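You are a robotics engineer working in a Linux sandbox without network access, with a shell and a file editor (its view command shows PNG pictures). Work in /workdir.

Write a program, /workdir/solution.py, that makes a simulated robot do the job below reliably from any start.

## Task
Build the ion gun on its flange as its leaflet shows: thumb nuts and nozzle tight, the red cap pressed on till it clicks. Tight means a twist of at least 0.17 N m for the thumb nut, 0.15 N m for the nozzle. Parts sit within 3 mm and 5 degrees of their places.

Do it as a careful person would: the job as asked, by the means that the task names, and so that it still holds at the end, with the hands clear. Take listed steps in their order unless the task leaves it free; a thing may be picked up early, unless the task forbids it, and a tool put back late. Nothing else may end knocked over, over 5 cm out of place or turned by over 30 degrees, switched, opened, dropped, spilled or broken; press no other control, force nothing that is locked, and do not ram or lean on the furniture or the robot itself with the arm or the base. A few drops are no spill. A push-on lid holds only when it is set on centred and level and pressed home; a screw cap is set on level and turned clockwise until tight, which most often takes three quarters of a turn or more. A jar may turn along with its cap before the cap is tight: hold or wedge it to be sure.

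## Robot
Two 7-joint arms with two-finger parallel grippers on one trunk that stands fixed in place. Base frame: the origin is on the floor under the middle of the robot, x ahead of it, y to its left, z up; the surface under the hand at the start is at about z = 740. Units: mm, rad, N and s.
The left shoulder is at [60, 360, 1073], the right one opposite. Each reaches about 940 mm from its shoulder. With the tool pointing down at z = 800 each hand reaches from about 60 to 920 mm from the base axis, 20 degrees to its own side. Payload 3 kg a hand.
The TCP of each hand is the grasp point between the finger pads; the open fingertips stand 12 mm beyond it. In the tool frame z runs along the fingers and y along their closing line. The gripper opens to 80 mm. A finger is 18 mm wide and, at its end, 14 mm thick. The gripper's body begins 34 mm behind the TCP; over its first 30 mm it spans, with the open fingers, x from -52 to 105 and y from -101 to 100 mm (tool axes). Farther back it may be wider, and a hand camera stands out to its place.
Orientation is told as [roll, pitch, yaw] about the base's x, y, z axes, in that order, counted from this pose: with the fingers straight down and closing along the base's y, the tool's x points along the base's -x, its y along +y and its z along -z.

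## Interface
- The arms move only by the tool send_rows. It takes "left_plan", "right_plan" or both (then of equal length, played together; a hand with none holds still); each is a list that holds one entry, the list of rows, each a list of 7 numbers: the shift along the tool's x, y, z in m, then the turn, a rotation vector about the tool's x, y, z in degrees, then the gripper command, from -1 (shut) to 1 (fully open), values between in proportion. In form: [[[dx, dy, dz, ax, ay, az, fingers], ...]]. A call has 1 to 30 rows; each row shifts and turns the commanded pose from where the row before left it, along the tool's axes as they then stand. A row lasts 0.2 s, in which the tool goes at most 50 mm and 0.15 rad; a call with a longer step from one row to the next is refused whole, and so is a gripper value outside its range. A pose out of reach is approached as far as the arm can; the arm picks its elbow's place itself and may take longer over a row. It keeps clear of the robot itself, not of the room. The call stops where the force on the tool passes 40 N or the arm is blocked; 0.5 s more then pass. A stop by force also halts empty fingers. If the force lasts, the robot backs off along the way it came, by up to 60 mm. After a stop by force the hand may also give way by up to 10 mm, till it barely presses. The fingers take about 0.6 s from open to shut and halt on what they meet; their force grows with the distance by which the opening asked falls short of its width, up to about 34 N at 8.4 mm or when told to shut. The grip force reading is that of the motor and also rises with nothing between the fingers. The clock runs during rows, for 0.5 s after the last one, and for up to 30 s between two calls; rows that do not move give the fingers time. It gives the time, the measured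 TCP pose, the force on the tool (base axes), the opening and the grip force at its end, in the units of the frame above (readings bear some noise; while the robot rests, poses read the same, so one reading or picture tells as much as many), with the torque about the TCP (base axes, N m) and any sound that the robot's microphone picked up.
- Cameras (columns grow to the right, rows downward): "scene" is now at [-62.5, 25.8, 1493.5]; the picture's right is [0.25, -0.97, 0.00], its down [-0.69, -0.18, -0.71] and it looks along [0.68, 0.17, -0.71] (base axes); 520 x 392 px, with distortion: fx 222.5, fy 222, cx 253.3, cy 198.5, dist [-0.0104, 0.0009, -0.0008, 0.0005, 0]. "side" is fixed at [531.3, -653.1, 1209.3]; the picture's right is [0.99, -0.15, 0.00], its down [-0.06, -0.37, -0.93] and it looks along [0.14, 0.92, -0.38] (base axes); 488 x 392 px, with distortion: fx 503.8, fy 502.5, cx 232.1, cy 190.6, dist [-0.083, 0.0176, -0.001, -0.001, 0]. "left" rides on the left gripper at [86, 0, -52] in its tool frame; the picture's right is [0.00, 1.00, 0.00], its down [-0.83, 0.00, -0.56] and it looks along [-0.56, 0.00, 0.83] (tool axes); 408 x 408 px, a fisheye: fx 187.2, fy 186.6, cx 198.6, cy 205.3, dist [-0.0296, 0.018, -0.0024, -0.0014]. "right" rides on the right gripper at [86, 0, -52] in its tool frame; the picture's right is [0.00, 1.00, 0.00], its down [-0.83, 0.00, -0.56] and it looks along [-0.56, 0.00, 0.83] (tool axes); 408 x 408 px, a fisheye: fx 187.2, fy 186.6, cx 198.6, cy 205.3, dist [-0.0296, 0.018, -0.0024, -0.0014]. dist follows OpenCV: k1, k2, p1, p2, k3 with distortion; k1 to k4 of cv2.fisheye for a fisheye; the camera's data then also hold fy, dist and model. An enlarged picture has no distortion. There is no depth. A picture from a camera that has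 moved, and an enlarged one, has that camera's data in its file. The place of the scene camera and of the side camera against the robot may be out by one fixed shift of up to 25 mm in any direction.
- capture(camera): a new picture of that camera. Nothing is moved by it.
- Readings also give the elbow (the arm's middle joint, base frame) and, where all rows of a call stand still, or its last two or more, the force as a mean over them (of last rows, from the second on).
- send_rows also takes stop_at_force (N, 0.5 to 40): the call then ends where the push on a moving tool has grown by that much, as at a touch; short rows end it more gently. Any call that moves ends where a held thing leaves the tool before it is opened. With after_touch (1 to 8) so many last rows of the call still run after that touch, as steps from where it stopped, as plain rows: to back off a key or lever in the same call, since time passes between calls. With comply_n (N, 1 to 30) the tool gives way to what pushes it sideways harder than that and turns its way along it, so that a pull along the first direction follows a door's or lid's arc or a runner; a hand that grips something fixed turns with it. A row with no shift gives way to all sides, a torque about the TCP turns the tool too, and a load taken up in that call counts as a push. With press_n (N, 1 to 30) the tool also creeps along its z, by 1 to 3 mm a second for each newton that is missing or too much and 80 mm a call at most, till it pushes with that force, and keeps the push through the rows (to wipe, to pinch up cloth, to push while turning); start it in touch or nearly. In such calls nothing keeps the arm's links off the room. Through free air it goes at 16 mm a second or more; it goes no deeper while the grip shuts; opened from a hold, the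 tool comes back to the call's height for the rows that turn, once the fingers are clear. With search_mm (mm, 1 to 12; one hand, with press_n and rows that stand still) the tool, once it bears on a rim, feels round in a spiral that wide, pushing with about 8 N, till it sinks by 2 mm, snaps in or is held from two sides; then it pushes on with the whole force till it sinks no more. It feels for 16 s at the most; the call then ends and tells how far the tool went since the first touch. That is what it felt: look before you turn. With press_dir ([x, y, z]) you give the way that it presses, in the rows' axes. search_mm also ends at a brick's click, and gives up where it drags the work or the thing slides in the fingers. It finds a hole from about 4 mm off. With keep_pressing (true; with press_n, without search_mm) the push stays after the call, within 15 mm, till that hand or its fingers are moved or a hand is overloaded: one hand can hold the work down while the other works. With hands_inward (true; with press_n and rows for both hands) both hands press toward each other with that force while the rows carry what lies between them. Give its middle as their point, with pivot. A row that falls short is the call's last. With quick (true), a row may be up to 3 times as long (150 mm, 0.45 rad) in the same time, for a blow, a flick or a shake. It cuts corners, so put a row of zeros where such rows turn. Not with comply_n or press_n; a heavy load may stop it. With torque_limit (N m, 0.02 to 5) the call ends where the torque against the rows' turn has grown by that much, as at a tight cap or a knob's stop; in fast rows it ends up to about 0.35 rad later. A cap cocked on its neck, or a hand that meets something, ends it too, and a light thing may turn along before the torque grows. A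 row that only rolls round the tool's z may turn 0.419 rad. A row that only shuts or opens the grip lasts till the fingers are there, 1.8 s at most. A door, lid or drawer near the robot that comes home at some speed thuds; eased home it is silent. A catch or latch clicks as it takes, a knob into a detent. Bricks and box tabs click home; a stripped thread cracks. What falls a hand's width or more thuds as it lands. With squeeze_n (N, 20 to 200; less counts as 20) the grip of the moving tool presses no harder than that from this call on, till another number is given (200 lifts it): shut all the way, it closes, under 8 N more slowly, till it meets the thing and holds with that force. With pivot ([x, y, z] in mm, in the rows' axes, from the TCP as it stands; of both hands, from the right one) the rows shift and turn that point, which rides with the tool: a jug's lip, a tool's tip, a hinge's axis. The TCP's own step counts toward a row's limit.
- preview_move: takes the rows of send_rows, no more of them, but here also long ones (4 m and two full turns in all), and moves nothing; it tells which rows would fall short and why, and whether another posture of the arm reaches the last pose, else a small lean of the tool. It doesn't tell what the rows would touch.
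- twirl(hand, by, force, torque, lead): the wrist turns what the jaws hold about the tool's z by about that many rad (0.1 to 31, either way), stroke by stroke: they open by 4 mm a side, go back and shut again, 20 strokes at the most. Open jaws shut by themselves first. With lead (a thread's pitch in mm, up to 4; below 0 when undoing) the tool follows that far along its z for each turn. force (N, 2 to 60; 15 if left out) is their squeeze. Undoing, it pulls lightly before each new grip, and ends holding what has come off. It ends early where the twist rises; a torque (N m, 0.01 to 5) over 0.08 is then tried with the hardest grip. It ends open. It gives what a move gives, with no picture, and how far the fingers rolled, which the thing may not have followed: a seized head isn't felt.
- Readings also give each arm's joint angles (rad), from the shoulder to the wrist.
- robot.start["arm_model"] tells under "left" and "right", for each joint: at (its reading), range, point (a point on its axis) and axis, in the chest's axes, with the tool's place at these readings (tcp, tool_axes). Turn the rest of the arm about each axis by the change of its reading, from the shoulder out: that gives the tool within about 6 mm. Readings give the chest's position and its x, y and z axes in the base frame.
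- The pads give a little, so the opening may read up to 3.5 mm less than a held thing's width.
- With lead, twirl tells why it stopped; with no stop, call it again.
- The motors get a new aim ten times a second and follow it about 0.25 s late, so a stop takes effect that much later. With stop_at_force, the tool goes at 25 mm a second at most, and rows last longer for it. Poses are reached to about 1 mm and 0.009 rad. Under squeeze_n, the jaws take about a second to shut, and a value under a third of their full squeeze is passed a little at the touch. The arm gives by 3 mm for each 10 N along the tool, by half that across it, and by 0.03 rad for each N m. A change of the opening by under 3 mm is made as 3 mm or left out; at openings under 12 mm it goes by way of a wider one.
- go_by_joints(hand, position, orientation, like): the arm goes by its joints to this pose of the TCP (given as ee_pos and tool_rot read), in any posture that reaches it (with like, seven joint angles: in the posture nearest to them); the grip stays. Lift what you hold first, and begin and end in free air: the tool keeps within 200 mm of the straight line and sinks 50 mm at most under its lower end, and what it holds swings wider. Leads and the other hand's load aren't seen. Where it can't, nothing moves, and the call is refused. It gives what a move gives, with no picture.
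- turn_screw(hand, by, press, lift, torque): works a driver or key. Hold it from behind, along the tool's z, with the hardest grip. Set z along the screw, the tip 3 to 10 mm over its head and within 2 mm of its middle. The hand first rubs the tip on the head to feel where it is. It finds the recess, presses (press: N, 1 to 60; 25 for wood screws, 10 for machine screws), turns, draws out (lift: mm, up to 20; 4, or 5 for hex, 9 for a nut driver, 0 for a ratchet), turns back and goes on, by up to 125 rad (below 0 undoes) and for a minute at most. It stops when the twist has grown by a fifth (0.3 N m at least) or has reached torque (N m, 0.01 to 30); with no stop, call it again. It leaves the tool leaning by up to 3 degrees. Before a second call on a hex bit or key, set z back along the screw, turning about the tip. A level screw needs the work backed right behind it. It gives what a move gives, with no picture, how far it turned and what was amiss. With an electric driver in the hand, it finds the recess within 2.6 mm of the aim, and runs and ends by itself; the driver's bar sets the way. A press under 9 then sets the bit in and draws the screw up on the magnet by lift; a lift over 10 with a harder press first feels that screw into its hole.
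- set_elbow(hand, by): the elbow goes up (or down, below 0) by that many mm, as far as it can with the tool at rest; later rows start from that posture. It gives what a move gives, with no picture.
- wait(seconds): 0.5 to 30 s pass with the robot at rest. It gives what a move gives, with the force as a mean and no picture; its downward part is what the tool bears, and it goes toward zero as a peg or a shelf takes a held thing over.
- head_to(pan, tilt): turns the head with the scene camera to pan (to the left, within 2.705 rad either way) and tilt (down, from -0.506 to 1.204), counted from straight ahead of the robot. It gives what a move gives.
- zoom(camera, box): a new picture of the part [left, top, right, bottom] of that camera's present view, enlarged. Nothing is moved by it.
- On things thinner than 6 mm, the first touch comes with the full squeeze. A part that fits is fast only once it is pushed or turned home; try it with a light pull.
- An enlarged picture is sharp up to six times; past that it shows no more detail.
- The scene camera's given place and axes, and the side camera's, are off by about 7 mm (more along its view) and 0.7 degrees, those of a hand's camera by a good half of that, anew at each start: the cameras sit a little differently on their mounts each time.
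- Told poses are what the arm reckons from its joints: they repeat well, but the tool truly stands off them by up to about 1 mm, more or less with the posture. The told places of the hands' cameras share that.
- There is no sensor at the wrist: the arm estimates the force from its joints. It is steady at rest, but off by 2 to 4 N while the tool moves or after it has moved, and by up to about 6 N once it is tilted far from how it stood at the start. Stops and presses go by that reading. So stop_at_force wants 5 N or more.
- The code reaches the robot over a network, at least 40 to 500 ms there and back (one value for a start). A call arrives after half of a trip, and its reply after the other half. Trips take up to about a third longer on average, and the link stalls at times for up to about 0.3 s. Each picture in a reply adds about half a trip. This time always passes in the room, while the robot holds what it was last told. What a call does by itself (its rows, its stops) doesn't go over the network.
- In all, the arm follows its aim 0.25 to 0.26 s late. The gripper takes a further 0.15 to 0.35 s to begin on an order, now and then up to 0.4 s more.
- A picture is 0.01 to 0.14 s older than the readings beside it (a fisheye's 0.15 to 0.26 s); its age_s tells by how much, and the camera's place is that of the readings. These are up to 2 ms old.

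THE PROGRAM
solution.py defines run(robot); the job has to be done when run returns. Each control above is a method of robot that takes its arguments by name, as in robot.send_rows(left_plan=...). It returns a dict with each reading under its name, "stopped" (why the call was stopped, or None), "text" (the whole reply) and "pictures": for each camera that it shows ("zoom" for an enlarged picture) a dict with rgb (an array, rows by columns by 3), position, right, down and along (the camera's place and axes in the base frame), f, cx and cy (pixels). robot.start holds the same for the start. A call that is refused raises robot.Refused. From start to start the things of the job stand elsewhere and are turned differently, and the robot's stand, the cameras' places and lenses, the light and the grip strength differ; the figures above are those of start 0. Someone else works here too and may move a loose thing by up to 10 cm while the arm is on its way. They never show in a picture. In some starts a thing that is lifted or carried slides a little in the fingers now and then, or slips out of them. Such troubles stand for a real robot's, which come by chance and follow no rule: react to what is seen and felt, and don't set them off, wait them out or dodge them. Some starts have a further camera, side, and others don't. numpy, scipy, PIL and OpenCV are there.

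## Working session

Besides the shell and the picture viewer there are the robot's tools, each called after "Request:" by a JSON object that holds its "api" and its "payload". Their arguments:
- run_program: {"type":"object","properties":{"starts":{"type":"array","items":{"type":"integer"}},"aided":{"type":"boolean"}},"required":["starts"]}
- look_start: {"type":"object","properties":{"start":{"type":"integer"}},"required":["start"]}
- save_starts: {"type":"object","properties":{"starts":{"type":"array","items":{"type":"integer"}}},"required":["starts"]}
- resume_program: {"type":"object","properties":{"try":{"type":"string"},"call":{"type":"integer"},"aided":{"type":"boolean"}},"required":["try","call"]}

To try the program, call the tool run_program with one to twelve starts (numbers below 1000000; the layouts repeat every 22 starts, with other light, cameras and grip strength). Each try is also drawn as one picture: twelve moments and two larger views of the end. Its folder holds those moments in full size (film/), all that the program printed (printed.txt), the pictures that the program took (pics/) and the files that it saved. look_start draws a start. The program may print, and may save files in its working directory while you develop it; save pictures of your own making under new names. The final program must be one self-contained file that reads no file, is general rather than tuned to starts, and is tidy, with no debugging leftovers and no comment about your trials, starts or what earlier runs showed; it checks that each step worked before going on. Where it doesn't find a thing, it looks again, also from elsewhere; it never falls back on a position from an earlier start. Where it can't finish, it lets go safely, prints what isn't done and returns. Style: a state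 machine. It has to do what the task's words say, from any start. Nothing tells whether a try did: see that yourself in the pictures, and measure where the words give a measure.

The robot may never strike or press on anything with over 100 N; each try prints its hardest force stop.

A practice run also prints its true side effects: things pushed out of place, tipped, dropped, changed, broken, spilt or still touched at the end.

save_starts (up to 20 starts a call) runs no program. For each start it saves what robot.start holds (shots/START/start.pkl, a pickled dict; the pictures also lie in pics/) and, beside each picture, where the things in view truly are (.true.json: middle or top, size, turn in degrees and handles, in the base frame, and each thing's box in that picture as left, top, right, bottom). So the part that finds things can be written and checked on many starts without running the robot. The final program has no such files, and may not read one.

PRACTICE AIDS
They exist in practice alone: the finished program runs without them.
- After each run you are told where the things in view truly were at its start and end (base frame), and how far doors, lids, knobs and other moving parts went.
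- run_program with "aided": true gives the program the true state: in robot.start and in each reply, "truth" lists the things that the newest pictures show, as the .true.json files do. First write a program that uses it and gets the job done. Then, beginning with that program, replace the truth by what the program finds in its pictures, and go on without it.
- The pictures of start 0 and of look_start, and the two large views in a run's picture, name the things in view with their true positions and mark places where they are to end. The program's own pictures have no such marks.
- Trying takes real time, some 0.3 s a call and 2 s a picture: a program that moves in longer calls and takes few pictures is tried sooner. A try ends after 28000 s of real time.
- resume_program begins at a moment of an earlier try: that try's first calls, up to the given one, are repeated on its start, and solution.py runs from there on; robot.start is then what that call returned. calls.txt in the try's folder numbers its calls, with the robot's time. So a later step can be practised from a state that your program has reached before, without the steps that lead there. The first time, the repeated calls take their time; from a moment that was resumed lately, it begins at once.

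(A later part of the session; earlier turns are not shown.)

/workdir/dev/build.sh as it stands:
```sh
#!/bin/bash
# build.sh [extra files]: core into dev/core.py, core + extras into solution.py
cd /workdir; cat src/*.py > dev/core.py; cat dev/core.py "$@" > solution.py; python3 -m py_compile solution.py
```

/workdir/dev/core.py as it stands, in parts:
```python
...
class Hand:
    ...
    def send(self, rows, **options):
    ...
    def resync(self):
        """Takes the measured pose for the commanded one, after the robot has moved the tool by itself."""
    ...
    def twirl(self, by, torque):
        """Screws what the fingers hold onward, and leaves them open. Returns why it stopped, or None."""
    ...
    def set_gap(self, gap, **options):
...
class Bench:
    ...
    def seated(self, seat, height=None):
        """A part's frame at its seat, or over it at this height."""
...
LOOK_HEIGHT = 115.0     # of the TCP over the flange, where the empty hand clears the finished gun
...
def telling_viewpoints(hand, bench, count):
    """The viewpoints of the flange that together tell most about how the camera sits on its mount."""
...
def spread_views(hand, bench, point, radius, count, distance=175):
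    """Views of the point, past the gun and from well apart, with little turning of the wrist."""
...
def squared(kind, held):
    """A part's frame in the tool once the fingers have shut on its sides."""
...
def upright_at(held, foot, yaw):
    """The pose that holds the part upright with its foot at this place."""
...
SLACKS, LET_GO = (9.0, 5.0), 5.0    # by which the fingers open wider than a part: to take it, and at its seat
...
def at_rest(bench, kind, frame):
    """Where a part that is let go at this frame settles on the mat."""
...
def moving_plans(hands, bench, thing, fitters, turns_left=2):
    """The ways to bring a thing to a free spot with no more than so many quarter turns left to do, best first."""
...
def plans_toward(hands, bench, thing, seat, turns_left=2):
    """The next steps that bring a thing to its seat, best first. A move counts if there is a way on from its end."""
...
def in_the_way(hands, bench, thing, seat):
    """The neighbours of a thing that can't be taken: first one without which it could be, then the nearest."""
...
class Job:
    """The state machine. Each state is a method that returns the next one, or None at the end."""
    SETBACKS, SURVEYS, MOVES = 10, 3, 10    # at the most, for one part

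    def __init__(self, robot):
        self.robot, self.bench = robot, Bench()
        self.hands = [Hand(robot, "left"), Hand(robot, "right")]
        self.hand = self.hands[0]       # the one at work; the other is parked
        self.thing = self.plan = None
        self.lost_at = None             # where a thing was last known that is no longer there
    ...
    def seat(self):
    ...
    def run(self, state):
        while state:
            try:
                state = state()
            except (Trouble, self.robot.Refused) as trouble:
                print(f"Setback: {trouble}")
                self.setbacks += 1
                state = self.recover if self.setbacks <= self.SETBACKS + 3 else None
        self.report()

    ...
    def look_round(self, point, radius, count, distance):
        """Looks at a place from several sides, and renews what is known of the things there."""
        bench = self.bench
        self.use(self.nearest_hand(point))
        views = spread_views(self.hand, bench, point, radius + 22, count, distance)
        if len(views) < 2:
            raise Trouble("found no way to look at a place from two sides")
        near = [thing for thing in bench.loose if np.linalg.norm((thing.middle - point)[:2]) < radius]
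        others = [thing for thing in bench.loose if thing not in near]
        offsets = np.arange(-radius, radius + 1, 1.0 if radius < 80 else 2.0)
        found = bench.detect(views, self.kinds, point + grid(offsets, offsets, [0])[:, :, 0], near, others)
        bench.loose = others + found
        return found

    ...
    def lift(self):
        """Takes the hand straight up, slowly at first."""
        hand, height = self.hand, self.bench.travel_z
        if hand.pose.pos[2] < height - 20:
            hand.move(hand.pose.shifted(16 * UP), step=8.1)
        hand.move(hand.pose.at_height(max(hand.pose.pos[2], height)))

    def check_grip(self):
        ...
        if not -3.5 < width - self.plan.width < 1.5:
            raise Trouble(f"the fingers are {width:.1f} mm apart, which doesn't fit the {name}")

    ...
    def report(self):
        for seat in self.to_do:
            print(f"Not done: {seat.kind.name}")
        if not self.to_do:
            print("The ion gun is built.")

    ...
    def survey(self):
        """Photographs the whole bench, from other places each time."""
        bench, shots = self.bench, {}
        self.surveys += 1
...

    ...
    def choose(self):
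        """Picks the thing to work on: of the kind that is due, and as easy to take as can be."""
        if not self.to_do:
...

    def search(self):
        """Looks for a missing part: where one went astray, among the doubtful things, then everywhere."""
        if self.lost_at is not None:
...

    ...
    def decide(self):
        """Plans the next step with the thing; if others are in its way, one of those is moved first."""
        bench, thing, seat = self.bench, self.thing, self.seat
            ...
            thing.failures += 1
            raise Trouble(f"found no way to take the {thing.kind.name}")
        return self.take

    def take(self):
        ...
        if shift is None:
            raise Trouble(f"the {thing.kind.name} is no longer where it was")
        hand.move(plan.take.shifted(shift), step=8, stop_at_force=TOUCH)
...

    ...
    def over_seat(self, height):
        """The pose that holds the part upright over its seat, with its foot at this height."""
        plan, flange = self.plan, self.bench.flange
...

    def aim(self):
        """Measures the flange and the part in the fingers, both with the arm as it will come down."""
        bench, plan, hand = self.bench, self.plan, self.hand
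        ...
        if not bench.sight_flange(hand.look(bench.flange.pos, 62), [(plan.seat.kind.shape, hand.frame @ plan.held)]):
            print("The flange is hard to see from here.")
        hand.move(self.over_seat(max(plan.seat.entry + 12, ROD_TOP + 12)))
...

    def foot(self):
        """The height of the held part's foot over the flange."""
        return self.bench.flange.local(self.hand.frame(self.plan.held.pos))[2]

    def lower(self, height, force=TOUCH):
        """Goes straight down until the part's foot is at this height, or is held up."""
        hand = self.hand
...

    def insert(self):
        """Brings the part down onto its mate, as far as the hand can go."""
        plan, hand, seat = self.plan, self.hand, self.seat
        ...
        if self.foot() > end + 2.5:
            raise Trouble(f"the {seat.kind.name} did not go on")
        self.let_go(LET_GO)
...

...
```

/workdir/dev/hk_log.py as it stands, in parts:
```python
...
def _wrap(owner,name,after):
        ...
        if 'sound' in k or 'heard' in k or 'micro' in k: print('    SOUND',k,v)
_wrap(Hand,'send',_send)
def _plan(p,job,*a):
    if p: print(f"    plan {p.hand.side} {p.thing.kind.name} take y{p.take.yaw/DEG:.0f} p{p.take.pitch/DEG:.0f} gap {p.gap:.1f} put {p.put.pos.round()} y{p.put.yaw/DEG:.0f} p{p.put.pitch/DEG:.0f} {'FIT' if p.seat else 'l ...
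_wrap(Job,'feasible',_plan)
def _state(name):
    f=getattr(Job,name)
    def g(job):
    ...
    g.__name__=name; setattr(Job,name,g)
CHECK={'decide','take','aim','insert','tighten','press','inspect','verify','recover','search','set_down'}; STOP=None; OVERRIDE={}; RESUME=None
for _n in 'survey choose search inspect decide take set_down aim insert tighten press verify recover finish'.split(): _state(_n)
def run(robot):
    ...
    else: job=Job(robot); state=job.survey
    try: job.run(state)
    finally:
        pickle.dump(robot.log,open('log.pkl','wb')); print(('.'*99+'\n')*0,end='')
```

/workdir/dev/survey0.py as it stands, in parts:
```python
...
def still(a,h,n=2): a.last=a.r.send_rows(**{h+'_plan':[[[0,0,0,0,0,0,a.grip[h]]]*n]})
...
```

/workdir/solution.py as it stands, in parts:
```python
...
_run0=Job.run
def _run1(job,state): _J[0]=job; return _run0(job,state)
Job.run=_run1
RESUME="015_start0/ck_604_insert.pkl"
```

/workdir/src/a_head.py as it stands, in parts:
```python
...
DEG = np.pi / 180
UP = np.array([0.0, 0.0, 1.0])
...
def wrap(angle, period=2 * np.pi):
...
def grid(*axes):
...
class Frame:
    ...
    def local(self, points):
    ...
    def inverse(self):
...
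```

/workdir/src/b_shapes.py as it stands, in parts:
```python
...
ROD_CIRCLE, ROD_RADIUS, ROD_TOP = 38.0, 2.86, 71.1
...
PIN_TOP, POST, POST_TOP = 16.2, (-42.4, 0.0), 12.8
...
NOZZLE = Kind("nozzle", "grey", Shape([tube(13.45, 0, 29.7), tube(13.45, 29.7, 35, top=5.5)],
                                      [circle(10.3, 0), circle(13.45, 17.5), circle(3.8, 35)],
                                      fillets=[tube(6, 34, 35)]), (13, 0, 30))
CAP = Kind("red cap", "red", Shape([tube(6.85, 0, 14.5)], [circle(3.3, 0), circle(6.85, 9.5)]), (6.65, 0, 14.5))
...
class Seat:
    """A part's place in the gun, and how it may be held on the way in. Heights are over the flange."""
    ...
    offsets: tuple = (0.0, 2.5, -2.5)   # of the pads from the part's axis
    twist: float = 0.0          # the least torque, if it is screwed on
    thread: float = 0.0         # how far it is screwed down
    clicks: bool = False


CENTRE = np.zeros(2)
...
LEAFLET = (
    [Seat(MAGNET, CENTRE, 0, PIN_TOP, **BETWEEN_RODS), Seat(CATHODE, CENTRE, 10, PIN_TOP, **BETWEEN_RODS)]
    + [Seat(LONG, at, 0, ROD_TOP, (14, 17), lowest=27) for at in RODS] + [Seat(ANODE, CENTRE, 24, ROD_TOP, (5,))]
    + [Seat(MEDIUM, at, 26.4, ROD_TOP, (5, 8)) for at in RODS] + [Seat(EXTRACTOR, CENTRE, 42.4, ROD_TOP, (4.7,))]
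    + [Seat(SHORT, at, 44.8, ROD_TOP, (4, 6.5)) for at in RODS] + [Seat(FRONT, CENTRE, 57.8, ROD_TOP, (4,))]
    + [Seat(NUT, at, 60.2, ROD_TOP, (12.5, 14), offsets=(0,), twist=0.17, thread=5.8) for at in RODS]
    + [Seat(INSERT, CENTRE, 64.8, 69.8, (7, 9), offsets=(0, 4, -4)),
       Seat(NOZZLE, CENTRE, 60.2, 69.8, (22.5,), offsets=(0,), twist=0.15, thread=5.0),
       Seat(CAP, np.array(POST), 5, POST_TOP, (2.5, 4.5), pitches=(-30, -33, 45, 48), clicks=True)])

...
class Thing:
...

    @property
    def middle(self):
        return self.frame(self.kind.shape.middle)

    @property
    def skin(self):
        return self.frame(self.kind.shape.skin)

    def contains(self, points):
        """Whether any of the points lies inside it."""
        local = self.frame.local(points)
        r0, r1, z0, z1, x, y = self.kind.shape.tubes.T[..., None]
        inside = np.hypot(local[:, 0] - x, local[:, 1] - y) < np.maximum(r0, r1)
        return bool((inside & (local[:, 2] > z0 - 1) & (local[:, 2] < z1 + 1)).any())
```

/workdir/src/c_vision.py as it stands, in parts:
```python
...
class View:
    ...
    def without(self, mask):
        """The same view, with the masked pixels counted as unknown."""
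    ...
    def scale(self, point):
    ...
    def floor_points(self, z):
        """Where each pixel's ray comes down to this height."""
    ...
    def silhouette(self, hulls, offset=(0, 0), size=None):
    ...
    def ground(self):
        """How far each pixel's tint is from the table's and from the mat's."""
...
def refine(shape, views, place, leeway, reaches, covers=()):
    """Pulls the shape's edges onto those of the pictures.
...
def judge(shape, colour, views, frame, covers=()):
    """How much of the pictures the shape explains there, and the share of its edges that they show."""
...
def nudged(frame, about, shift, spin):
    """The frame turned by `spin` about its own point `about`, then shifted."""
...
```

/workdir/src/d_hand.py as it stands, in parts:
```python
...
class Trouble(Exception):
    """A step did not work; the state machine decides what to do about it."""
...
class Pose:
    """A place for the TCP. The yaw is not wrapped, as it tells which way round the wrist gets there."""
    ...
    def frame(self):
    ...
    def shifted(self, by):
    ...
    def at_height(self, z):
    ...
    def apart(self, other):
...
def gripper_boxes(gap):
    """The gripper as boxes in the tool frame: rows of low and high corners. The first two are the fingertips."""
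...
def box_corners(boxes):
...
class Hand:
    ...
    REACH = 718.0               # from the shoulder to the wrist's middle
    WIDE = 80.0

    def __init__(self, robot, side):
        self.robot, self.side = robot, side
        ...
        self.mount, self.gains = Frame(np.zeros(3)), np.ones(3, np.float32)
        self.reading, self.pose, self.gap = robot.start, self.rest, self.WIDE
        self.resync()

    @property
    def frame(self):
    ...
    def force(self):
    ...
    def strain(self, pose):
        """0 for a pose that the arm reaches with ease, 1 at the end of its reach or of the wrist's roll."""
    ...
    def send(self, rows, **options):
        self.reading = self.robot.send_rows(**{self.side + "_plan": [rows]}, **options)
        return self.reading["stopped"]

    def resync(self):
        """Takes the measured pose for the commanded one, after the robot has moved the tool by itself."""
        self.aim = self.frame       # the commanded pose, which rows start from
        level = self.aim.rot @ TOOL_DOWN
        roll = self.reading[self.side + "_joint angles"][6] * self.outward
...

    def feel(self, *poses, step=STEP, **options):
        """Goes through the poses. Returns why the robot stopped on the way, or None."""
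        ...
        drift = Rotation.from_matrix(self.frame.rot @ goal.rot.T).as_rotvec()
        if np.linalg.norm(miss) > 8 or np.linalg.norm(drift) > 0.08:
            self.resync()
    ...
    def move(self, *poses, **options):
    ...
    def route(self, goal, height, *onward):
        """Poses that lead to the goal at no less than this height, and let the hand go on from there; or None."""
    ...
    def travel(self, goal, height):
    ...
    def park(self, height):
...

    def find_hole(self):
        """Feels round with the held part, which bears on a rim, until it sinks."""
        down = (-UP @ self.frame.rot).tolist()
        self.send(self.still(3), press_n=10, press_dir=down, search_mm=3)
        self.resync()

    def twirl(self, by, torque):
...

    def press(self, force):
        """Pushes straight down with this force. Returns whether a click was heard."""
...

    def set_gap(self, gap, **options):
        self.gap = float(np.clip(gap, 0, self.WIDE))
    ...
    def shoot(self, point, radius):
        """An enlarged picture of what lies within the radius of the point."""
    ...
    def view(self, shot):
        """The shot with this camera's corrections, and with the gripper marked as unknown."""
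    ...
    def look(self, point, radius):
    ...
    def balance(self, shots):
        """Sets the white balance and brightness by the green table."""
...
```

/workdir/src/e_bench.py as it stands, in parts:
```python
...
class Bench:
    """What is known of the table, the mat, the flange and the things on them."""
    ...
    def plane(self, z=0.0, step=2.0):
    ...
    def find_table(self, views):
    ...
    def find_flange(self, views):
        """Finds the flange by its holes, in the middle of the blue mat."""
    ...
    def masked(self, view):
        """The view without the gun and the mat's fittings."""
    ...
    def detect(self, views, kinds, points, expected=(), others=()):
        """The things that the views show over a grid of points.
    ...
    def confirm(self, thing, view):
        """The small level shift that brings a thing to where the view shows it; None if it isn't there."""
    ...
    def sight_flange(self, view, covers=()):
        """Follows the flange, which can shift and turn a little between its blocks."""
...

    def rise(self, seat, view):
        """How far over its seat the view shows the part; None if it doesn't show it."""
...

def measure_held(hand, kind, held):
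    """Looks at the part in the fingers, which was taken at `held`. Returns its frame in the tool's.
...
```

```bash
cd /workdir && cat > dev/hk_x.py <<'E'
def txt(h): print('    TEXT',h.reading['stopped'],[l for l in h.reading['text'].split('\n') if not any(l.startswith(w) for w in('left','right','chest','head pan'))])
def ang(job):
    r=job.robot.capture(camera=job.hand.side); p=job.bench.seated(job.seat).pos
    T=r.get('truth'); T=T if isinstance(T,list) else sum(T.values(),[])
    return [{k:v for k,v in t.items() if k not in('box',)} for t in T if t['name']==job.seat.kind.name and np.linalg.norm(np.array(t['centre'])[:2]-p[:2])<8][:1]
def x_tighten(job):
    h=job.hand; h.reading=job.robot.start; h.gap=h.width; h.resync()
    print(ang(job)); h.send(h.still(3)); print('open',h.reading['left_ft_torque']); h.set_gap(0); h.send(h.still(3)); print('shut',h.reading['left_ft_torque'],h.width)
    for d,n in ((-2,8),(-6,4),(6,4),(2,8),(2,8),(4,8),(10,6)):
        T=[]
        for k in range(n):
            h.send([[0,0,0,0,0,d,-1]]+h.still(2)); T.append(h.reading['left_ft_torque'][2])
        print(d,T,'yaw',round(h.reading['left_tool_rot'][2]/DEG,1),[t.get('turn',t.get('yaw',t)) for t in ang(job)])
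    for tq in (0.4,0.6,1.0):
        h.twirl(3,tq); txt(h); print(tq,[t.get('turn',t.get('yaw',t)) for t in ang(job)])
    return None
OVERRIDE['tighten']=x_tighten
RESUME="017_start0/ck_607_tighten.pkl"
E
dev/build.sh dev/hk_dev.py dev/hk_log.py dev/hk_x.py; sed -n 605,618p runs/017_start0/calls.txt; head -c 700 shots/0/pics/*scene.true.json
```

```text
605 832.7 s send_rows
606 834.1 s send_rows
607 835.9 s send_rows
608 876.8 s twirl
609 877.1 s zoom
610 927.2 s twirl
611 927.5 s zoom
612 978.1 s twirl
613 978.4 s zoom
614 1003.4 s twirl
615 1003.7 s zoom
616 1005.5 s send_rows
617 1006.9 s send_rows
618 1007.1 s zoom
{"time_s": 0.0, "things": [{"name": "ring magnet", "centre": [565.0, 434.0, 757.0], "size": [29.0, 29.0, 10.0], "yaw": -24.0, "tilt": 0, "foot_top_z": [752.0, 762.0], "box": [196, 198, 203, 204]}, {"name": "cathode", "centre": [641.0, 311.0, 757.0], "size": [18.0, 18.0, 10.0], "yaw": 114.0, "tilt": 0, "foot_top_z": [752.0, 762.0]}, {"name": "long spacer", "centre": [652.0, 85.0, 764.0], "size": [13.0, 13.0, 24.0], "yaw": 168.0, "tilt": 0, "foot_top_z": [752.0, 776.0]}, {"name": "long spacer", "centre": [561.0, 364.0, 764.0], "size": [13.0, 13.0, 24.0], "yaw": 175.0, "tilt": 0, "foot_top_z": [752.0, 776.0]}, {"name": "long spacer", "centre": [778.0, 68.0, 764.0], "size": [13.0, 13.0, 24.0], "
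```

Request:
{"api": "resume_program", "payload": {"try": "017_start0", "call": 614, "aided": true}}

```text
start 0: the program ran to its end; ended at 923 s after 63 calls; force stops 0; side effects: none; picture: runs/018_start0/film.png
truly, at the start (base frame, mm): ring magnet middle [565.0, 434.0, 757.0], turned -24.0 degrees; cathode middle [641.0, 311.0, 757.0], turned 114.0 degrees; long spacer middle [652.0, 85.0, 764.0], turned 168.0 degrees; long spacer middle [561.0, 364.0, 764.0], turned 175.0 degrees; long spacer middle [778.0, 68.0, 764.0], turned 18.0 degrees; anode plate middle [660.0, 426.0, 759.0], turned 10.0 degrees; medium spacer middle [686.0, 351.0, 760.0], turned -69.0 degrees; medium spacer middle [604.0, 306.0, 760.0], turned 40.0 degrees; medium spacer middle [808.0, 74.0, 760.0], turned 153.0 degrees; extractor plate middle [767.0, 478.0, 758.0], turned -90.0 degrees; short spacer middle [661.0, -33.0, 758.0], turned 157.0 degrees; short spacer middle [583.0, 51.0, 758.0], turned -89.0 degrees; short spacer middle [868.0, -6.0, 746.0], turned 57.0 degrees; front plate middle [762.0, 358.0, 758.0], turned -90.0 degrees; aperture insert middle [577.0, 487.0, 759.0], turned -175.0 degrees; thumb nut middle [660.0, -85.0, 750.0], turned -66.0 degrees
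truly, at the end (base frame, mm): ring magnet middle [693.0, 233.0, 775.0], turned -4.0 degrees; cathode middle [694.0, 233.0, 785.0], turned 100.0 degrees; long spacer middle [675.0, 266.0, 782.0], turned 177.0 degrees; long spacer middle [731.0, 233.0, 782.0], turned 176.0 degrees; long spacer middle [674.0, 200.0, 782.0], turned 14.0 degrees; anode plate middle [689.0, 241.0, 801.0], turned 30.0 degrees; medium spacer middle [674.0, 266.0, 804.0], turned -69.0 degrees; medium spacer middle [732.0, 233.0, 804.0], turned 41.0 degrees; medium spacer middle [675.0, 200.0, 804.0], turned -163.0 degrees; extractor plate middle [703.0, 233.0, 819.0], turned -89.0 degrees; short spacer middle [675.0, 266.0, 821.0], turned 157.0 degrees; short spacer middle [731.0, 232.0, 821.0], turned -59.0 degrees; short spacer middle [675.0, 200.0, 821.0], turned 50.0 degrees; front plate middle [762.0, 358.0, 758.0], turned -90.0 degrees; aperture insert middle [577.0, 487.0, 759.0], turned -175.0 degrees; thumb nut middle [660.0, -85.0, 750.0], turned -66.0 degrees
[607 t836 l] tighten cpu 1 foot 65.6 F [0.3 1.2 4.5]
[]
open [-0.11, -0.18, 0.35]
shut [-0.12, -0.18, 0.36] 0.0
-2 [0.33, 0.31, 0.16, 0.16, 0.22, 0.27, 0.24, 0.22] yaw -14.1 []
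-6 [0.26, 0.27, 0.26, 0.19] yaw 10.0 []
6 [0.11, 0.18, 0.14, 0.23] yaw -13.8 []
2 [0.09, 0.13, 0.23, 0.25, 0.31, 0.24, 0.1, 0.05] yaw -29.6 []
2 [0.06, 0.09, 0.14, 0.16, 0.16, 0.09, 0.05, 0.09] yaw -45.8 []
4 [0.15, 0.07, 0.17, 0.04, 0.14, 0.32, 0.25, 0.22] yaw -78.0 []
10 [0.06, 0.1, 0.14, 0.02, 0.07, 0.09] yaw -137.6 []
    TEXT the jaws are shut, and hold nothing ['clock: 917.2', 'fingers rolled: 0.0', 'strokes: 0', 'stopped: the jaws are shut, and hold nothing']
0.4 []
    TEXT the jaws are shut, and hold nothing ['clock: 919.9', 'fingers rolled: 0.0', 'strokes: 0', 'stopped: the jaws are shut, and hold nothing']
0.6 []
    TEXT the jaws are shut, and hold nothing ['clock: 922.5', 'fingers rolled: 0.0', 'strokes: 0', 'stopped: the jaws are shut, and hold nothing']
1.0 []
Not done: thumb nut
Not done: thumb nut
Not done: thumb nut
Not done: aperture insert
Not done: nozzle
Not done: red cap
```

```bash
cd /workdir && paste runs/017_start0/calls.txt runs/018_start0/calls.txt | awk 'NR%20==1 || (NR>540 && NR<620 && NR%3==0)' | head -70; wc -l runs/01[78]_start0/calls.txt
```

```text
1 0.2 s preview_move	1 0.2 s preview_move
21 15.6 s preview_move	21 15.6 s preview_move
41 31.6 s preview_move	41 31.6 s preview_move
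61 52.5 s zoom	61 52.5 s zoom
81 79.8 s send_rows	81 79.8 s send_rows
101 100.7 s preview_move	101 100.7 s preview_move
121 162.5 s preview_move	121 162.5 s preview_move
141 188.6 s zoom	141 188.6 s zoom
161 220.5 s zoom	161 220.5 s zoom
181 245.1 s zoom	181 245.1 s zoom
201 271.6 s preview_move	201 271.6 s preview_move
221 301.2 s send_rows	221 301.2 s send_rows
241 326.0 s zoom	241 326.0 s zoom
261 355.3 s zoom	261 355.3 s zoom
281 382.2 s preview_move	281 382.7 s preview_move
301 410.5 s send_rows	301 411.0 s send_rows
321 439.7 s send_rows	321 440.1 s send_rows
341 466.1 s zoom	341 466.2 s zoom
361 495.6 s zoom	361 495.9 s zoom
381 523.5 s send_rows	381 523.8 s send_rows
401 554.1 s send_rows	401 554.2 s send_rows
421 581.9 s send_rows	421 581.6 s send_rows
441 608.7 s send_rows	441 608.5 s send_rows
461 635.8 s send_rows	461 635.5 s send_rows
481 660.4 s preview_move	481 660.1 s preview_move
501 686.6 s preview_move	501 686.2 s preview_move
521 717.7 s zoom	521 717.5 s zoom
541 747.4 s preview_move	541 747.3 s preview_move
543 751.2 s preview_move	543 751.1 s preview_move
546 756.0 s zoom	546 755.9 s zoom
549 761.3 s send_rows	549 761.3 s send_rows
552 765.5 s send_rows	552 765.5 s send_rows
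555 767.8 s zoom	555 767.8 s zoom
558 773.6 s send_rows	558 772.5 s send_rows
561 778.4 s send_rows	561 777.0 s send_rows
564 781.4 s send_rows	564 779.9 s send_rows
567 786.1 s send_rows	567 784.6 s send_rows
570 788.7 s send_rows	570 787.2 s send_rows
573 790.9 s preview_move	573 789.5 s preview_move
576 795.7 s send_rows	576 794.2 s send_rows
579 800.4 s send_rows	579 798.9 s send_rows
581 802.7 s send_rows	581 801.2 s send_rows
582 802.9 s zoom	582 801.5 s zoom
585 806.6 s send_rows	585 805.1 s send_rows
588 811.8 s send_rows	588 810.0 s send_rows
591 815.2 s zoom	591 813.4 s zoom
594 819.4 s send_rows	594 817.6 s send_rows
597 823.3 s send_rows	597 821.5 s send_rows
600 826.9 s preview_move	600 825.2 s preview_move
601 829.1 s send_rows	601 827.4 s send_rows
603 831.0 s send_rows	603 829.2 s send_rows
606 834.1 s send_rows	606 832.3 s send_rows
609 877.1 s zoom	609 836.6 s zoom
612 978.1 s twirl	612 841.9 s twirl
615 1003.7 s zoom	615 844.9 s capture
618 1007.1 s zoom	618 848.8 s send_rows
621 1010.3 s zoom	621 853.0 s send_rows
641 1035.6 s send_rows	641 877.5 s send_rows
661 1226.7 s preview_move	661 903.1 s send_rows
681 1292.8 s zoom	
701 1445.8 s preview_move	
721 1472.5 s send_rows	
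741 1504.8 s send_rows	
761 1529.4 s send_rows	
781 1626.2 s preview_move	
801 1660.4 s send_rows	
  804 runs/017_start0/calls.txt
  677 runs/018_start0/calls.txt
 1481 total
```

View /workdir/runs/018_start0/film.png

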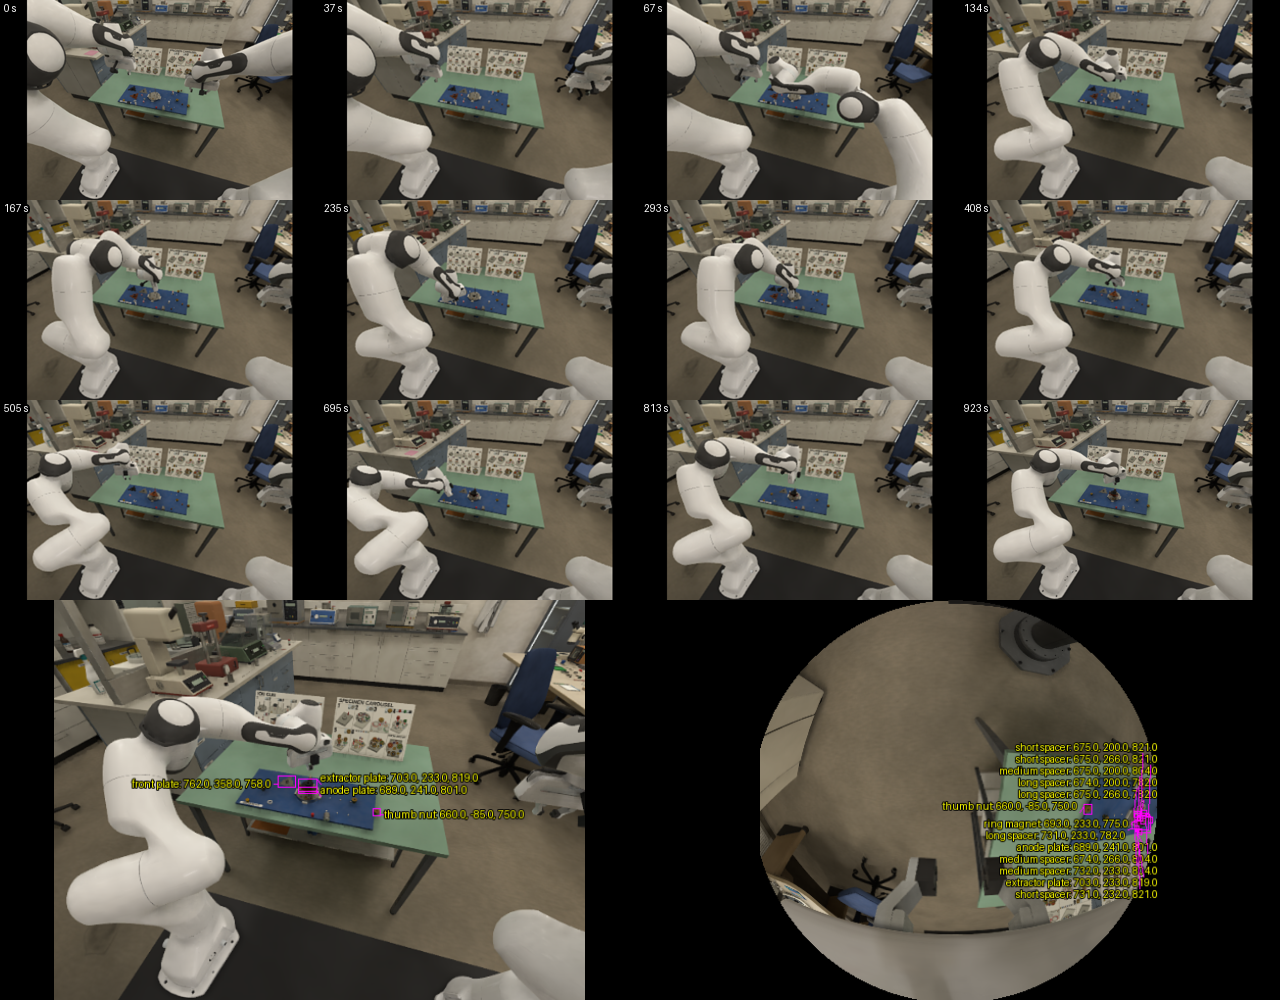

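```bash
cd /workdir && python3 - <<'E'
def sub(p,a,b):
    s=open(p).read(); assert s.count(a)==1,(p,a,s.count(a)); open(p,'w').write(s.replace(a,b))
p='src/b_shapes.py'
sub(p,'''    twist: float = 0.0          # the least torque, if it is screwed on
    thread: float = 0.0         # how far it is screwed down
''','''    driven: float = 0.0         # the last of its way, over which it is screwed or pressed
    twist: float = 0.0          # the least torque, if it is screwed on
''')
sub(p,"twist=0.17, thread=5.8)","driven=6, twist=0.17)")
sub(p,"Seat(NOZZLE, CENTRE, 60.2, 69.8, (22.5,), offsets=(0,), twist=0.15, thread=5.0)","Seat(NOZZLE, CENTRE, 61.8, 69.8, (22,), offsets=(0,), driven=3, twist=0.15)")
sub(p,"Seat(CAP, np.array(POST), 5, POST_TOP, (2.5, 4.5), pitches=(-30, -33, 45, 48), clicks=True)","Seat(CAP, np.array(POST), 4, POST_TOP, (2.5, 4.5), pitches=(-30, -33, 45, 48), driven=2.2, clicks=True)")
p='src/d_hand.py'
sub(p,'''    WIDE = 80.0
''','''    WIDE = 80.0
    GIVE = 0.45                 # how far the arm yields to a newton
''')
sub(p,'''        self.reading, self.pose, self.gap = robot.start, self.rest, self.WIDE
''','''        self.reading, self.pose, self.gap = robot.start, self.rest, self.WIDE
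        self.sounds = ""
''')
sub(p,'''[rows]}, **options)
''','''[rows]}, **options)
        self.sounds += str(self.reading.get("heard", ""))
''')
sub(p,'''    def feel(self, *poses, step=STEP, **options):''','''    def feel(self, *poses, step=STEP, lag=8, **options):''')
sub(p,"if np.linalg.norm(miss) > 8 or","if np.linalg.norm(miss) > lag or")
sub(p,'''    def find_hole(self):
        """Feels round with the held part, which bears on a rim, until it sinks."""
        down = (-UP @ self.frame.rot).tolist()
        self.send(self.still(3), press_n=10, press_dir=down, search_mm=3)
        self.resync()
''','''    def find_hole(self, force=8):
        """Feels round with the held part, which bears on a rim, until it sinks."""
        self.send(self.still(3), press_n=force, press_dir=(-UP @ self.frame.rot).tolist(), search_mm=3)
        self.resync(self.GIVE * np.clip(self.force[2], 0, force))
''')
sub(p,'''    def resync(self):
        """Takes the measured pose for the commanded one, after the robot has moved the tool by itself."""
        self.aim = self.frame       # the commanded pose, which rows start from
''','''    def resync(self, deeper=0.0):
        """Takes the commanded pose from the measured one, after the robot has moved the tool by itself."""
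        self.aim = self.frame.shifted(-deeper * UP)     # rows start from this
''')
s=open(p).read(); a=s.index('    def press(self'); b=s.index('    def set_gap')
s=s[:a]+'''    @property
    def heard_click(self):
        return "snap" in self.sounds or "click" in self.sounds

    def press(self, force):
        """Pushes straight down, harder and harder, until it clicks or takes this force. Then eases off."""
        start = self.pose
        for depth in np.arange(3, 1.5 * self.GIVE * force, 1.2):
            if self.heard_click or np.linalg.norm(self.force) > force \\
                    or self.feel(start.shifted(-depth * UP), step=0.5, lag=30):
                break
        self.move(start.at_height(self.frame.pos[2] - 0.5), step=3)

'''+s[b:]
open(p,'w').write(s)
p='src/e_bench.py'
s=open(p).read(); a=s.index('    def rise(self'); b=s.index('def measure_held')
s=s[:a]+'''    def rise(self, seat, views):
        """How far over its seat the views show the part; None if they don't show it."""
        shape, colour, covers = seat.kind.shape, seat.kind.colour, self.covers()
        shifts = np.outer(np.arange(-2, seat.entry - seat.home + 3, 0.4), UP)
        start = search(shape, colour, views, [self.seated(seat)], shifts, 2.0, covers)[0][1]

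        def place(values, _=None):
            return nudged(start, np.zeros(3), values[:3], values[3] * UP)
        found = place(refine(shape, views, place, [0.3, 0.3, 2, 0.01], (1.2, 0.8, 0.6), covers))
        match = judge(shape, colour, views, found, covers)[1]
        return self.flange.local(found.pos)[2] - seat.home if match > 0.4 else None

    def is_bare(self, spot, radius, view, carried):
        """Whether the view shows nothing but the mat and known things within the radius of the spot."""
        hulls = [thing.frame(hull) for thing in self.loose + [carried] for hull in thing.kind.shape.hulls]
        margin = np.ones((int(6 * view.scale(spot)) + 1,) * 2, np.uint8)
        unexplained = cv2.erode(self.masked(view).without(view.silhouette(hulls)).known, margin)
        near = np.linalg.norm((view.floor_points(self.mat_z) - spot)[..., :2], axis=2) < radius
        return (unexplained * near * (np.minimum(*view.ground()) > 0.25)).sum() < 60 * view.scale(spot) ** 2


'''+s[b:]
open(p,'w').write(s)
E
cat > src/g_job.py <<'E'


# --------------------------------------------------------------------------- the job

TOUCH = 15          # the force that ends a guarded move
FIRM_PUSH = 33      # the hardest push on the cap
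TWIST_MARGIN = 1.8  # the wrist's sense of torque is rough, so threads get this much more than they need


class Job:
    """The state machine. Each state is a method that returns the next one, or None at the end."""
    SETBACKS, SURVEYS, MOVES = 10, 3, 10    # at the most, for one part

    def __init__(self, robot):
        self.robot, self.bench = robot, Bench()
        self.hands = [Hand(robot, "left"), Hand(robot, "right")]
        self.hand = self.hands[0]       # the one at work; the other is parked
        self.thing = self.plan = None
        self.lost_at = None             # about where a thing went astray
        self.held_at = None             # where the fingers last felt the part
        self.bad_takes = []             # poses in which they failed to get it
        self.calibrated = self.holding = False
        self.at_seat = self.fast = False    # whether the part was left at its seat, and made fast there
        self.rise = 0.0                 # how far over its seat it was last seen
        self.setbacks = self.surveys = self.moves = 0

    @property
    def to_do(self):
        return LEAFLET[len(self.bench.built):]

    @property
    def seat(self):
        return self.to_do[0]

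    @property
    def kinds(self):
        return list(dict.fromkeys(seat.kind for seat in self.to_do))

    def run(self, state):
        while state:
            try:
                state = state()
            except (Trouble, self.robot.Refused) as trouble:
                print(f"Setback: {trouble}")
                self.setbacks += 1
                state = self.recover if self.setbacks <= self.SETBACKS + 3 else None
        self.report()

    # ---- helpers

    def use(self, hand):
        for other in self.hands:
            if other is not hand:
                other.park(self.bench.travel_z)
        self.hand = hand

    def nearest_hand(self, point):
        pose = Pose(point + 100 * UP)
        return min(self.hands, key=lambda hand: max(hand.strain(pose), 0.5) + 0.3 * (hand is not self.hand))

    def views_of(self, point, radius, distance=175):
        self.use(self.nearest_hand(point))
        views = spread_views(self.hand, self.bench, point, radius, 3, distance)
        if len(views) < 2:
            raise Trouble("found no way to look at a place from two sides")
        return views

    def look_round(self, point, radius, distance):
        """Looks at a place from several sides, and renews what is known of the things there."""
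        bench = self.bench
        views = self.views_of(point, radius + 22, distance)
        near = [thing for thing in bench.loose if np.linalg.norm((thing.middle - point)[:2]) < radius]
        others = [thing for thing in bench.loose if thing not in near]
        offsets = np.arange(-radius, radius + 1, 1.0 if radius < 80 else 2.0)
        found = bench.detect(views, self.kinds, point + grid(offsets, offsets, [0])[:, :, 0], near, others)
        bench.loose = others + found
        return found

    def feasible(self, plans):
        """The first plan that its arm can follow from end to end, and that has not failed already."""
        height = self.bench.travel_z
        for plan in islice(plans, 30):
            if all(plan.take.apart(pose) > 20 for pose in self.bad_takes):
                self.use(plan.hand)
                onward = plan.take.at_height(height), plan.put.at_height(height), plan.put
                if plan.hand.route(plan.take, height, *onward):
                    return plan
        return None

    def lift(self):
        """Takes the hand straight up, slowly at first."""
        hand, height = self.hand, self.bench.travel_z
        if hand.pose.pos[2] < height - 20:
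            hand.move(hand.pose.shifted(16 * UP), step=8.1)
        hand.move(hand.pose.at_height(max(hand.pose.pos[2], height)))
        if np.linalg.norm(hand.frame.pos - hand.aim.pos) > 1.5:
            hand.resync()

    def check_grip(self):
        name, width = self.plan.thing.kind.name, self.hand.width
        if not -3.5 < width - self.plan.width < 1.5:
            raise Trouble(f"the fingers are {width:.1f} mm apart, which doesn't fit the {name}")
        self.held_at = self.hand.frame.pos

    def let_go(self, slack):
        self.hand.set_gap(self.plan.width + slack)
        self.holding = False
        self.lift()

    def report(self):
        for seat in self.to_do:
            print(f"Not done: {seat.kind.name}")
        if not self.to_do:
            print("The ion gun is built.")

    # ---- finding the parts

    def survey(self):
        """Photographs the whole bench, from other places each time."""
        bench, shots = self.bench, {}
        self.surveys += 1
        ahead, aside = [(0, 0), (40, 60), (-30, -50)][(self.surveys - 1) % 3]
        for hand, stations in zip(self.hands, ((160, 320, 480, 640), (0, -160, -320, -480))):
            self.use(hand)
            shots[hand] = []
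            for y in np.array(stations) + aside:
                hand.gap = hand.WIDE
                path = hand.route(Pose(np.array([630.0 + ahead, y, 1020]), 0, 0.1), bench.travel_z)
                if path:
                    hand.move(*path)
                    shots[hand] += [hand.shoot(np.array([x, y + side, bench.mat_z]), radius)
                                    for x, radius in ((615, 115), (800, 135)) for side in (-80, 80)]
            hand.balance(shots[hand])
        if not self.calibrated:
            bench.find_flange([hand.view(shot) for hand in self.hands for shot in shots[hand]])
            self.calibrate()
        views = [hand.view(shot) for hand in self.hands for shot in shots[hand]]
        bench.find_table(views)
        bench.loose = bench.detect(views, self.kinds, bench.plane(), bench.loose)
        return self.choose

    def calibrate(self):
        bench = self.bench
        for hand in sorted(self.hands, key=lambda hand: -hand.strain(Pose(bench.flange.pos + 100 * UP))):
            self.use(hand)
            shots = []
            for pose in telling_viewpoints(hand, bench, 8):
                path = hand.route(pose, bench.flange.pos[2] + LOOK_HEIGHT)
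                if path:
                    hand.move(*path)
                    shots.append(hand.shoot(bench.flange.pos, 70))
            flange = calibrate(hand, bench, shots)
        bench.flange = bench.kit = flange
        self.calibrated = True

    def choose(self):
        """Picks the thing to work on: of the kind that is due, and as easy to take as can be."""
        if not self.to_do:
            return self.finish
        things = [thing for thing in self.bench.loose if thing.kind is self.seat.kind]
        if not things:
            return self.search
        if self.thing not in things or self.thing.failures > min(thing.failures for thing in things):
            self.thing = max(things, key=lambda thing: thing.match - 0.2 * thing.frame.tilt - thing.failures)
        return self.decide if self.thing.inspected else self.inspect

    def search(self):
        """Looks for a missing part: where one went astray, among the doubtful things, then everywhere."""
        if self.lost_at is not None:
            point, self.lost_at = self.lost_at, None
            self.look_round(np.r_[point[:2], self.bench.mat_z], 115, 240)
            return self.choose
        loose, wanted = self.bench.loose, [seat.kind for seat in self.to_do]
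        surplus = [thing for thing in loose if not thing.inspected
                   and sum(other.kind is thing.kind for other in loose) > wanted.count(thing.kind)]
        if surplus:
            self.thing = min(surplus, key=lambda thing: thing.match + (thing.kind.colour != self.seat.kind.colour))
            return self.inspect
        return self.survey if self.surveys < self.SURVEYS else self.finish

    def inspect(self):
        """Has a close look at the chosen thing, to be sure what it is and how it lies."""
        bench, old = self.bench, self.thing
        bench.loose.remove(old)
        self.lost_at = old.middle
        found = self.look_round(old.middle, max(32, old.kind.shape.size), 175)
        away = [np.linalg.norm((thing.middle - old.middle)[:2]) for thing in found]
        for thing, distance in zip(found, away):
            thing.inspected = distance < 20
        same = [k for k, thing in enumerate(found) if thing.kind is old.kind]
        if same:
            self.thing = found[min(same, key=away.__getitem__)]
            self.thing.failures = old.failures
        elif old.match > 0.6 and not any(thing.inspected for thing in found):
            return self.search
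        self.lost_at = None
        return self.choose

    # ---- handling them

    def decide(self):
        """Plans the next step with the thing; if others are in its way, one of those is moved first."""
        bench, thing, seat = self.bench, self.thing, self.seat
        self.moves += 1
        if self.moves > self.MOVES + self.setbacks:
            return self.finish
        self.plan = self.feasible(plans_toward(self.hands, bench, thing, seat))
        for other in () if self.plan else in_the_way(self.hands, bench, thing, seat):
            if not other.inspected:
                self.thing = other
                return self.inspect
            self.plan = self.feasible(moving_plans(self.hands, bench, other, self.hands))
            if self.plan:
                break
        if not self.plan:
            thing.failures += 1
            self.bad_takes.clear()
            raise Trouble(f"found no way to take the {thing.kind.name}")
        return self.take

    def take(self):
        bench, plan, hand = self.bench, self.plan, self.hand
        thing = self.thing = plan.thing
        hand.gap = plan.gap
        hand.travel(plan.take.shifted((thing.skin[:, 2].max() + 28 - plan.take.pos[2]) * UP), bench.travel_z)
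        shift = bench.confirm(thing, hand.look(thing.middle, thing.kind.shape.size + 10))
        if shift is None:
            raise Trouble(f"the {thing.kind.name} is no longer where it was")
        self.bad_takes.append(plan.take)
        hand.move(plan.take.shifted(shift), step=8, stop_at_force=TOUCH)
        hand.set_gap(0)
        self.check_grip()
        self.bad_takes.pop()
        seen = hand.frame.inverse() @ thing.frame.shifted(shift)
        plan.held = seen if plan.by_ends else squared(thing.kind, seen)
        self.holding, self.thing = True, None
        bench.loose.remove(thing)
        self.lift()
        self.check_grip()
        return self.aim if plan.seat else self.set_down

    def set_down(self):
        bench, plan, hand = self.bench, self.plan, self.hand
        hand.travel(plan.put.shifted(18 * UP), bench.travel_z)
        self.check_grip()
        hand.feel(plan.put, step=4, stop_at_force=8)
        self.thing = at_rest(bench, plan.thing.kind, hand.frame @ plan.held)
        self.thing.match, self.thing.failures = 1.0, plan.thing.failures
        bench.loose.append(self.thing)
        self.let_go(min(14, plan.gap - plan.width) if plan.put is plan.take else 14)
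        return self.inspect

    # ---- building

    def over_seat(self, height):
        """The pose that holds the part upright over its seat, with its foot at this height."""
        plan, flange = self.plan, self.bench.flange
        yaw = plan.put.yaw
        if plan.seat.kind.plate:
            heading = (upright_at(plan.held, flange.pos, yaw).frame @ plan.held).heading
            yaw += wrap(flange.heading - heading, 120 * DEG)
        return upright_at(plan.held, self.bench.seated(plan.seat, height).pos, yaw)

    def lowest_foot(self):
        """The least height of the held part's foot at which the hand still clears the rods."""
        tips = self.over_seat(0).frame(box_corners(gripper_boxes(self.plan.width)[:2]))[..., 2].min()
        return self.seat.lowest + self.bench.flange.pos[2] - tips

    def foot(self):
        """The height of the held part's foot over the flange."""
        return self.bench.flange.local(self.hand.frame(self.plan.held.pos))[2]

    def lower(self, height):
        """Goes straight down until the part's foot is at this height, or is held up."""
        hand = self.hand
        hand.feel(hand.pose.at_height(self.over_seat(height).pos[2]), step=4, lag=12, stop_at_force=TOUCH)
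        self.check_grip()

    def sight_part(self):
        """How far over its seat the hand's camera shows the part from where it is; None if it doesn't."""
        bench, seat = self.bench, self.seat
        return bench.rise(seat, [self.hand.look(bench.seated(seat).pos + 10 * UP, seat.kind.shape.size + 18)])

    def aim(self):
        """Measures the flange and the part in the fingers, both with the arm as it will come down."""
        bench, plan, hand, seat = self.bench, self.plan, self.hand, self.seat
        hand.travel(plan.put.at_height(bench.travel_z), bench.travel_z)
        self.check_grip()
        if not bench.sight_flange(hand.look(bench.flange.pos, 62), [(seat.kind.shape, hand.frame @ plan.held)]):
            print("The flange is hard to see from here.")
        top = max([ROD_TOP] + [other.home + other.kind.shape.height for other in bench.built])
        self.at_seat = True
        hand.move(self.over_seat(top + 12))
        self.check_grip()
        plan.held = measure_held(hand, seat.kind, plan.held)
        hand.move(self.over_seat(top + 6), step=15)
        hand.move(self.over_seat(seat.entry + 3), step=15, stop_at_force=TOUCH)
        return self.insert

    def insert(self):
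        """Brings the part down onto its mate, as far as the hand can go."""
        hand, seat = self.hand, self.seat
        end = max(seat.home + max(0.3, seat.driven - 1.2), self.lowest_foot())
        hand.sounds = ""
        self.lower(end)
        if self.foot() > max(end + 2.5, seat.entry - 3):
            hand.find_hole()
            self.lower(end)
        if self.foot() > end + 3.2:
            raise Trouble(f"the {seat.kind.name} did not go on")
        if seat.driven:
            return self.press if seat.clicks else self.tighten
        self.let_go(LET_GO)
        return self.verify

    def tighten(self):
        """Screws the part down and tight, with the hand kept on its axis and at its height."""
        bench, plan, hand, seat = self.bench, self.plan, self.hand, self.seat
        reach, rise = seat.tips[0] + 12, seat.driven
        self.holding = False
        for _ in range(8):
            centred = Pose(bench.seated(seat, seat.home + rise + reach).pos, hand.pose.yaw)
            if hand.pose.apart(centred) > 3.5:
                hand.set_gap(plan.width + 10)
                hand.move(centred, step=4, stop_at_force=TOUCH)
            stopped = hand.twirl(12, TWIST_MARGIN * seat.twist)
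            rise = self.sight_part()
            if rise is None:
                break
            self.fast = rise < 1.2 and "torque asked" in str(stopped)
            if self.fast:
                break
        self.lift()
        return self.verify

    def press(self):
        self.hand.press(FIRM_PUSH)
        self.fast = self.hand.heard_click
        self.let_go(LET_GO)
        return self.verify

    def verify(self):
        """Checks that the part sits on its seat; in doubt, from several sides."""
        bench, seat = self.bench, self.seat
        name, self.rise = seat.kind.name, self.sight_part()
        if self.rise is None or abs(self.rise) > 1.5:
            views = self.views_of(bench.seated(seat).pos + 10 * UP, seat.kind.shape.size + 40)
            self.rise = bench.rise(seat, views)
        if self.rise is None:
            self.at_seat, self.fast, self.lost_at = False, False, bench.flange.pos
            raise Trouble(f"the {name} is not on its seat")
        if self.rise > 2 or (seat.driven and not self.fast):
            self.setbacks += 1
            print(f"Setback: the {name} is not home yet")
            return self.regrip if self.setbacks <= self.SETBACKS else self.finish
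        bench.built.append(seat)
        print(f"Fitted: {name}")
        self.at_seat = self.fast = False
        self.setbacks = self.surveys = self.moves = 0
        self.bad_takes.clear()
        return self.choose

    def regrip(self):
        """Takes hold of a part that sits on its mate, but is not home."""
        plan, seat = self.plan, self.seat
        self.use(plan.hand)
        hand, pose = self.hand, self.over_seat(max(seat.home + self.rise, self.lowest_foot()))
        hand.gap = plan.width + LET_GO
        hand.travel(pose.at_height(self.bench.travel_z), self.bench.travel_z)
        hand.move(pose, step=8, stop_at_force=TOUCH)
        hand.set_gap(0)
        self.check_grip()
        self.holding, self.fast = True, False
        return self.tighten if seat.twist else self.insert

    # ---- setbacks, and the end

    def recover(self):
        """Gets the hand clear after a setback, and goes on from how things then stand."""
        hand, plan = self.hand, self.plan
        if self.holding and hand.width < 3:
            print(f"The {plan.thing.kind.name} has slipped out of the fingers.")
            self.holding, self.lost_at = False, (self.held_at + hand.frame.pos) / 2
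        if not self.holding and not hand.gap:
            hand.set_gap(max(hand.width, plan.width) + LET_GO)
        self.lift()
        giving_up = self.setbacks > self.SETBACKS
        if self.holding:
            if plan.seat and self.setbacks % 2 and not giving_up:
                return self.aim
            self.plan, self.at_seat = replace(plan, put=plan.take, seat=None, width=hand.width), False
            return self.set_down
        if giving_up:
            return self.finish
        if self.at_seat:
            return self.verify
        if self.bench.table is None:
            return self.survey
        if self.lost_at is not None:
            return self.search
        return self.inspect if self.thing in self.bench.loose else self.choose

    def finish(self):
        for hand in self.hands:
            hand.park(self.bench.travel_z)
        return None


def run(robot):
    job = Job(robot)
    job.run(job.survey)
E
python3 - <<'E'
p='/workdir/dev/hk_log.py'; s=open(p).read()
s=s.replace("press verify recover finish'","press verify regrip recover finish'")
s=s.replace("_wrap(Hand,'send',_send)","""_wrap(Hand,'send',_send)
_wrap(Hand,'twirl',lambda r,h,*a:print('    twirl',a,r,h.reading['fingers rolled'],h.reading['strokes'],h.reading.get('heard',''),h.frame.pos))
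def _feel(r,h,*a,**k):
    if k.get('lag')==30: print('    push',h.frame.pos,h.force,h.sounds)
_wrap(Hand,'feel',_feel)
_wrap(Job,'lower',lambda r,j,e:print(f'    lower to {e:.1f}: foot {j.foot():.1f} off',(j.hand.frame(j.plan.held.pos)-j.bench.seated(j.seat).pos)[:2],'F',j.hand.force))""")
s=s.replace("    try: job.run(state)\n","    _J[0]=job\n    try: job.run(state); AFTER(job)\n").replace("OVERRIDE={};","OVERRIDE={}; AFTER=lambda job:None;")
open(p,'w').write(s)
E
cat > dev/hk_x.py <<'E'
def ang(job,seat):
    r=job.robot.capture(camera=job.hand.side); p=job.bench.seated(seat).pos
    T=r.get('truth') or []; T=T if isinstance(T,list) else sum([v for v in T.values() if isinstance(v,list)],[])
    return [(t['name'][:5],t['yaw']) for t in T if t['name'] in(seat.kind.name,) and np.linalg.norm(np.array(t['centre'])[:2]-p[:2])<8 or t['name']=='front plate'][:2]
def AFTER(job):
    if job.to_do: return
    b=job.bench; job.robot.tag='after'
    for seat in (LEAFLET[14],LEAFLET[15],LEAFLET[16],LEAFLET[18]):
        P=Pose(b.seated(seat,seat.home+seat.tips[0]+12).pos); job.use(job.nearest_hand(P.pos)); h=job.hand; h.gap=38
        h.travel(P.at_height(b.travel_z),b.travel_z); h.move(P,step=8,stop_at_force=15)
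        print('X',seat.kind.name,ang(job,seat))
        for tq in (0.3,0.45,0.6,0.8,1.2):
            h.twirl(3,tq); print('X',tq,ang(job,seat)); h.move(Pose(P.pos,h.pose.yaw),step=4)
        job.lift(); b.sight_flange(h.look(b.flange.pos,62))
E
dev/build.sh dev/hk_dev.py dev/hk_log.py dev/hk_x.py
```

```text
(no output)
```

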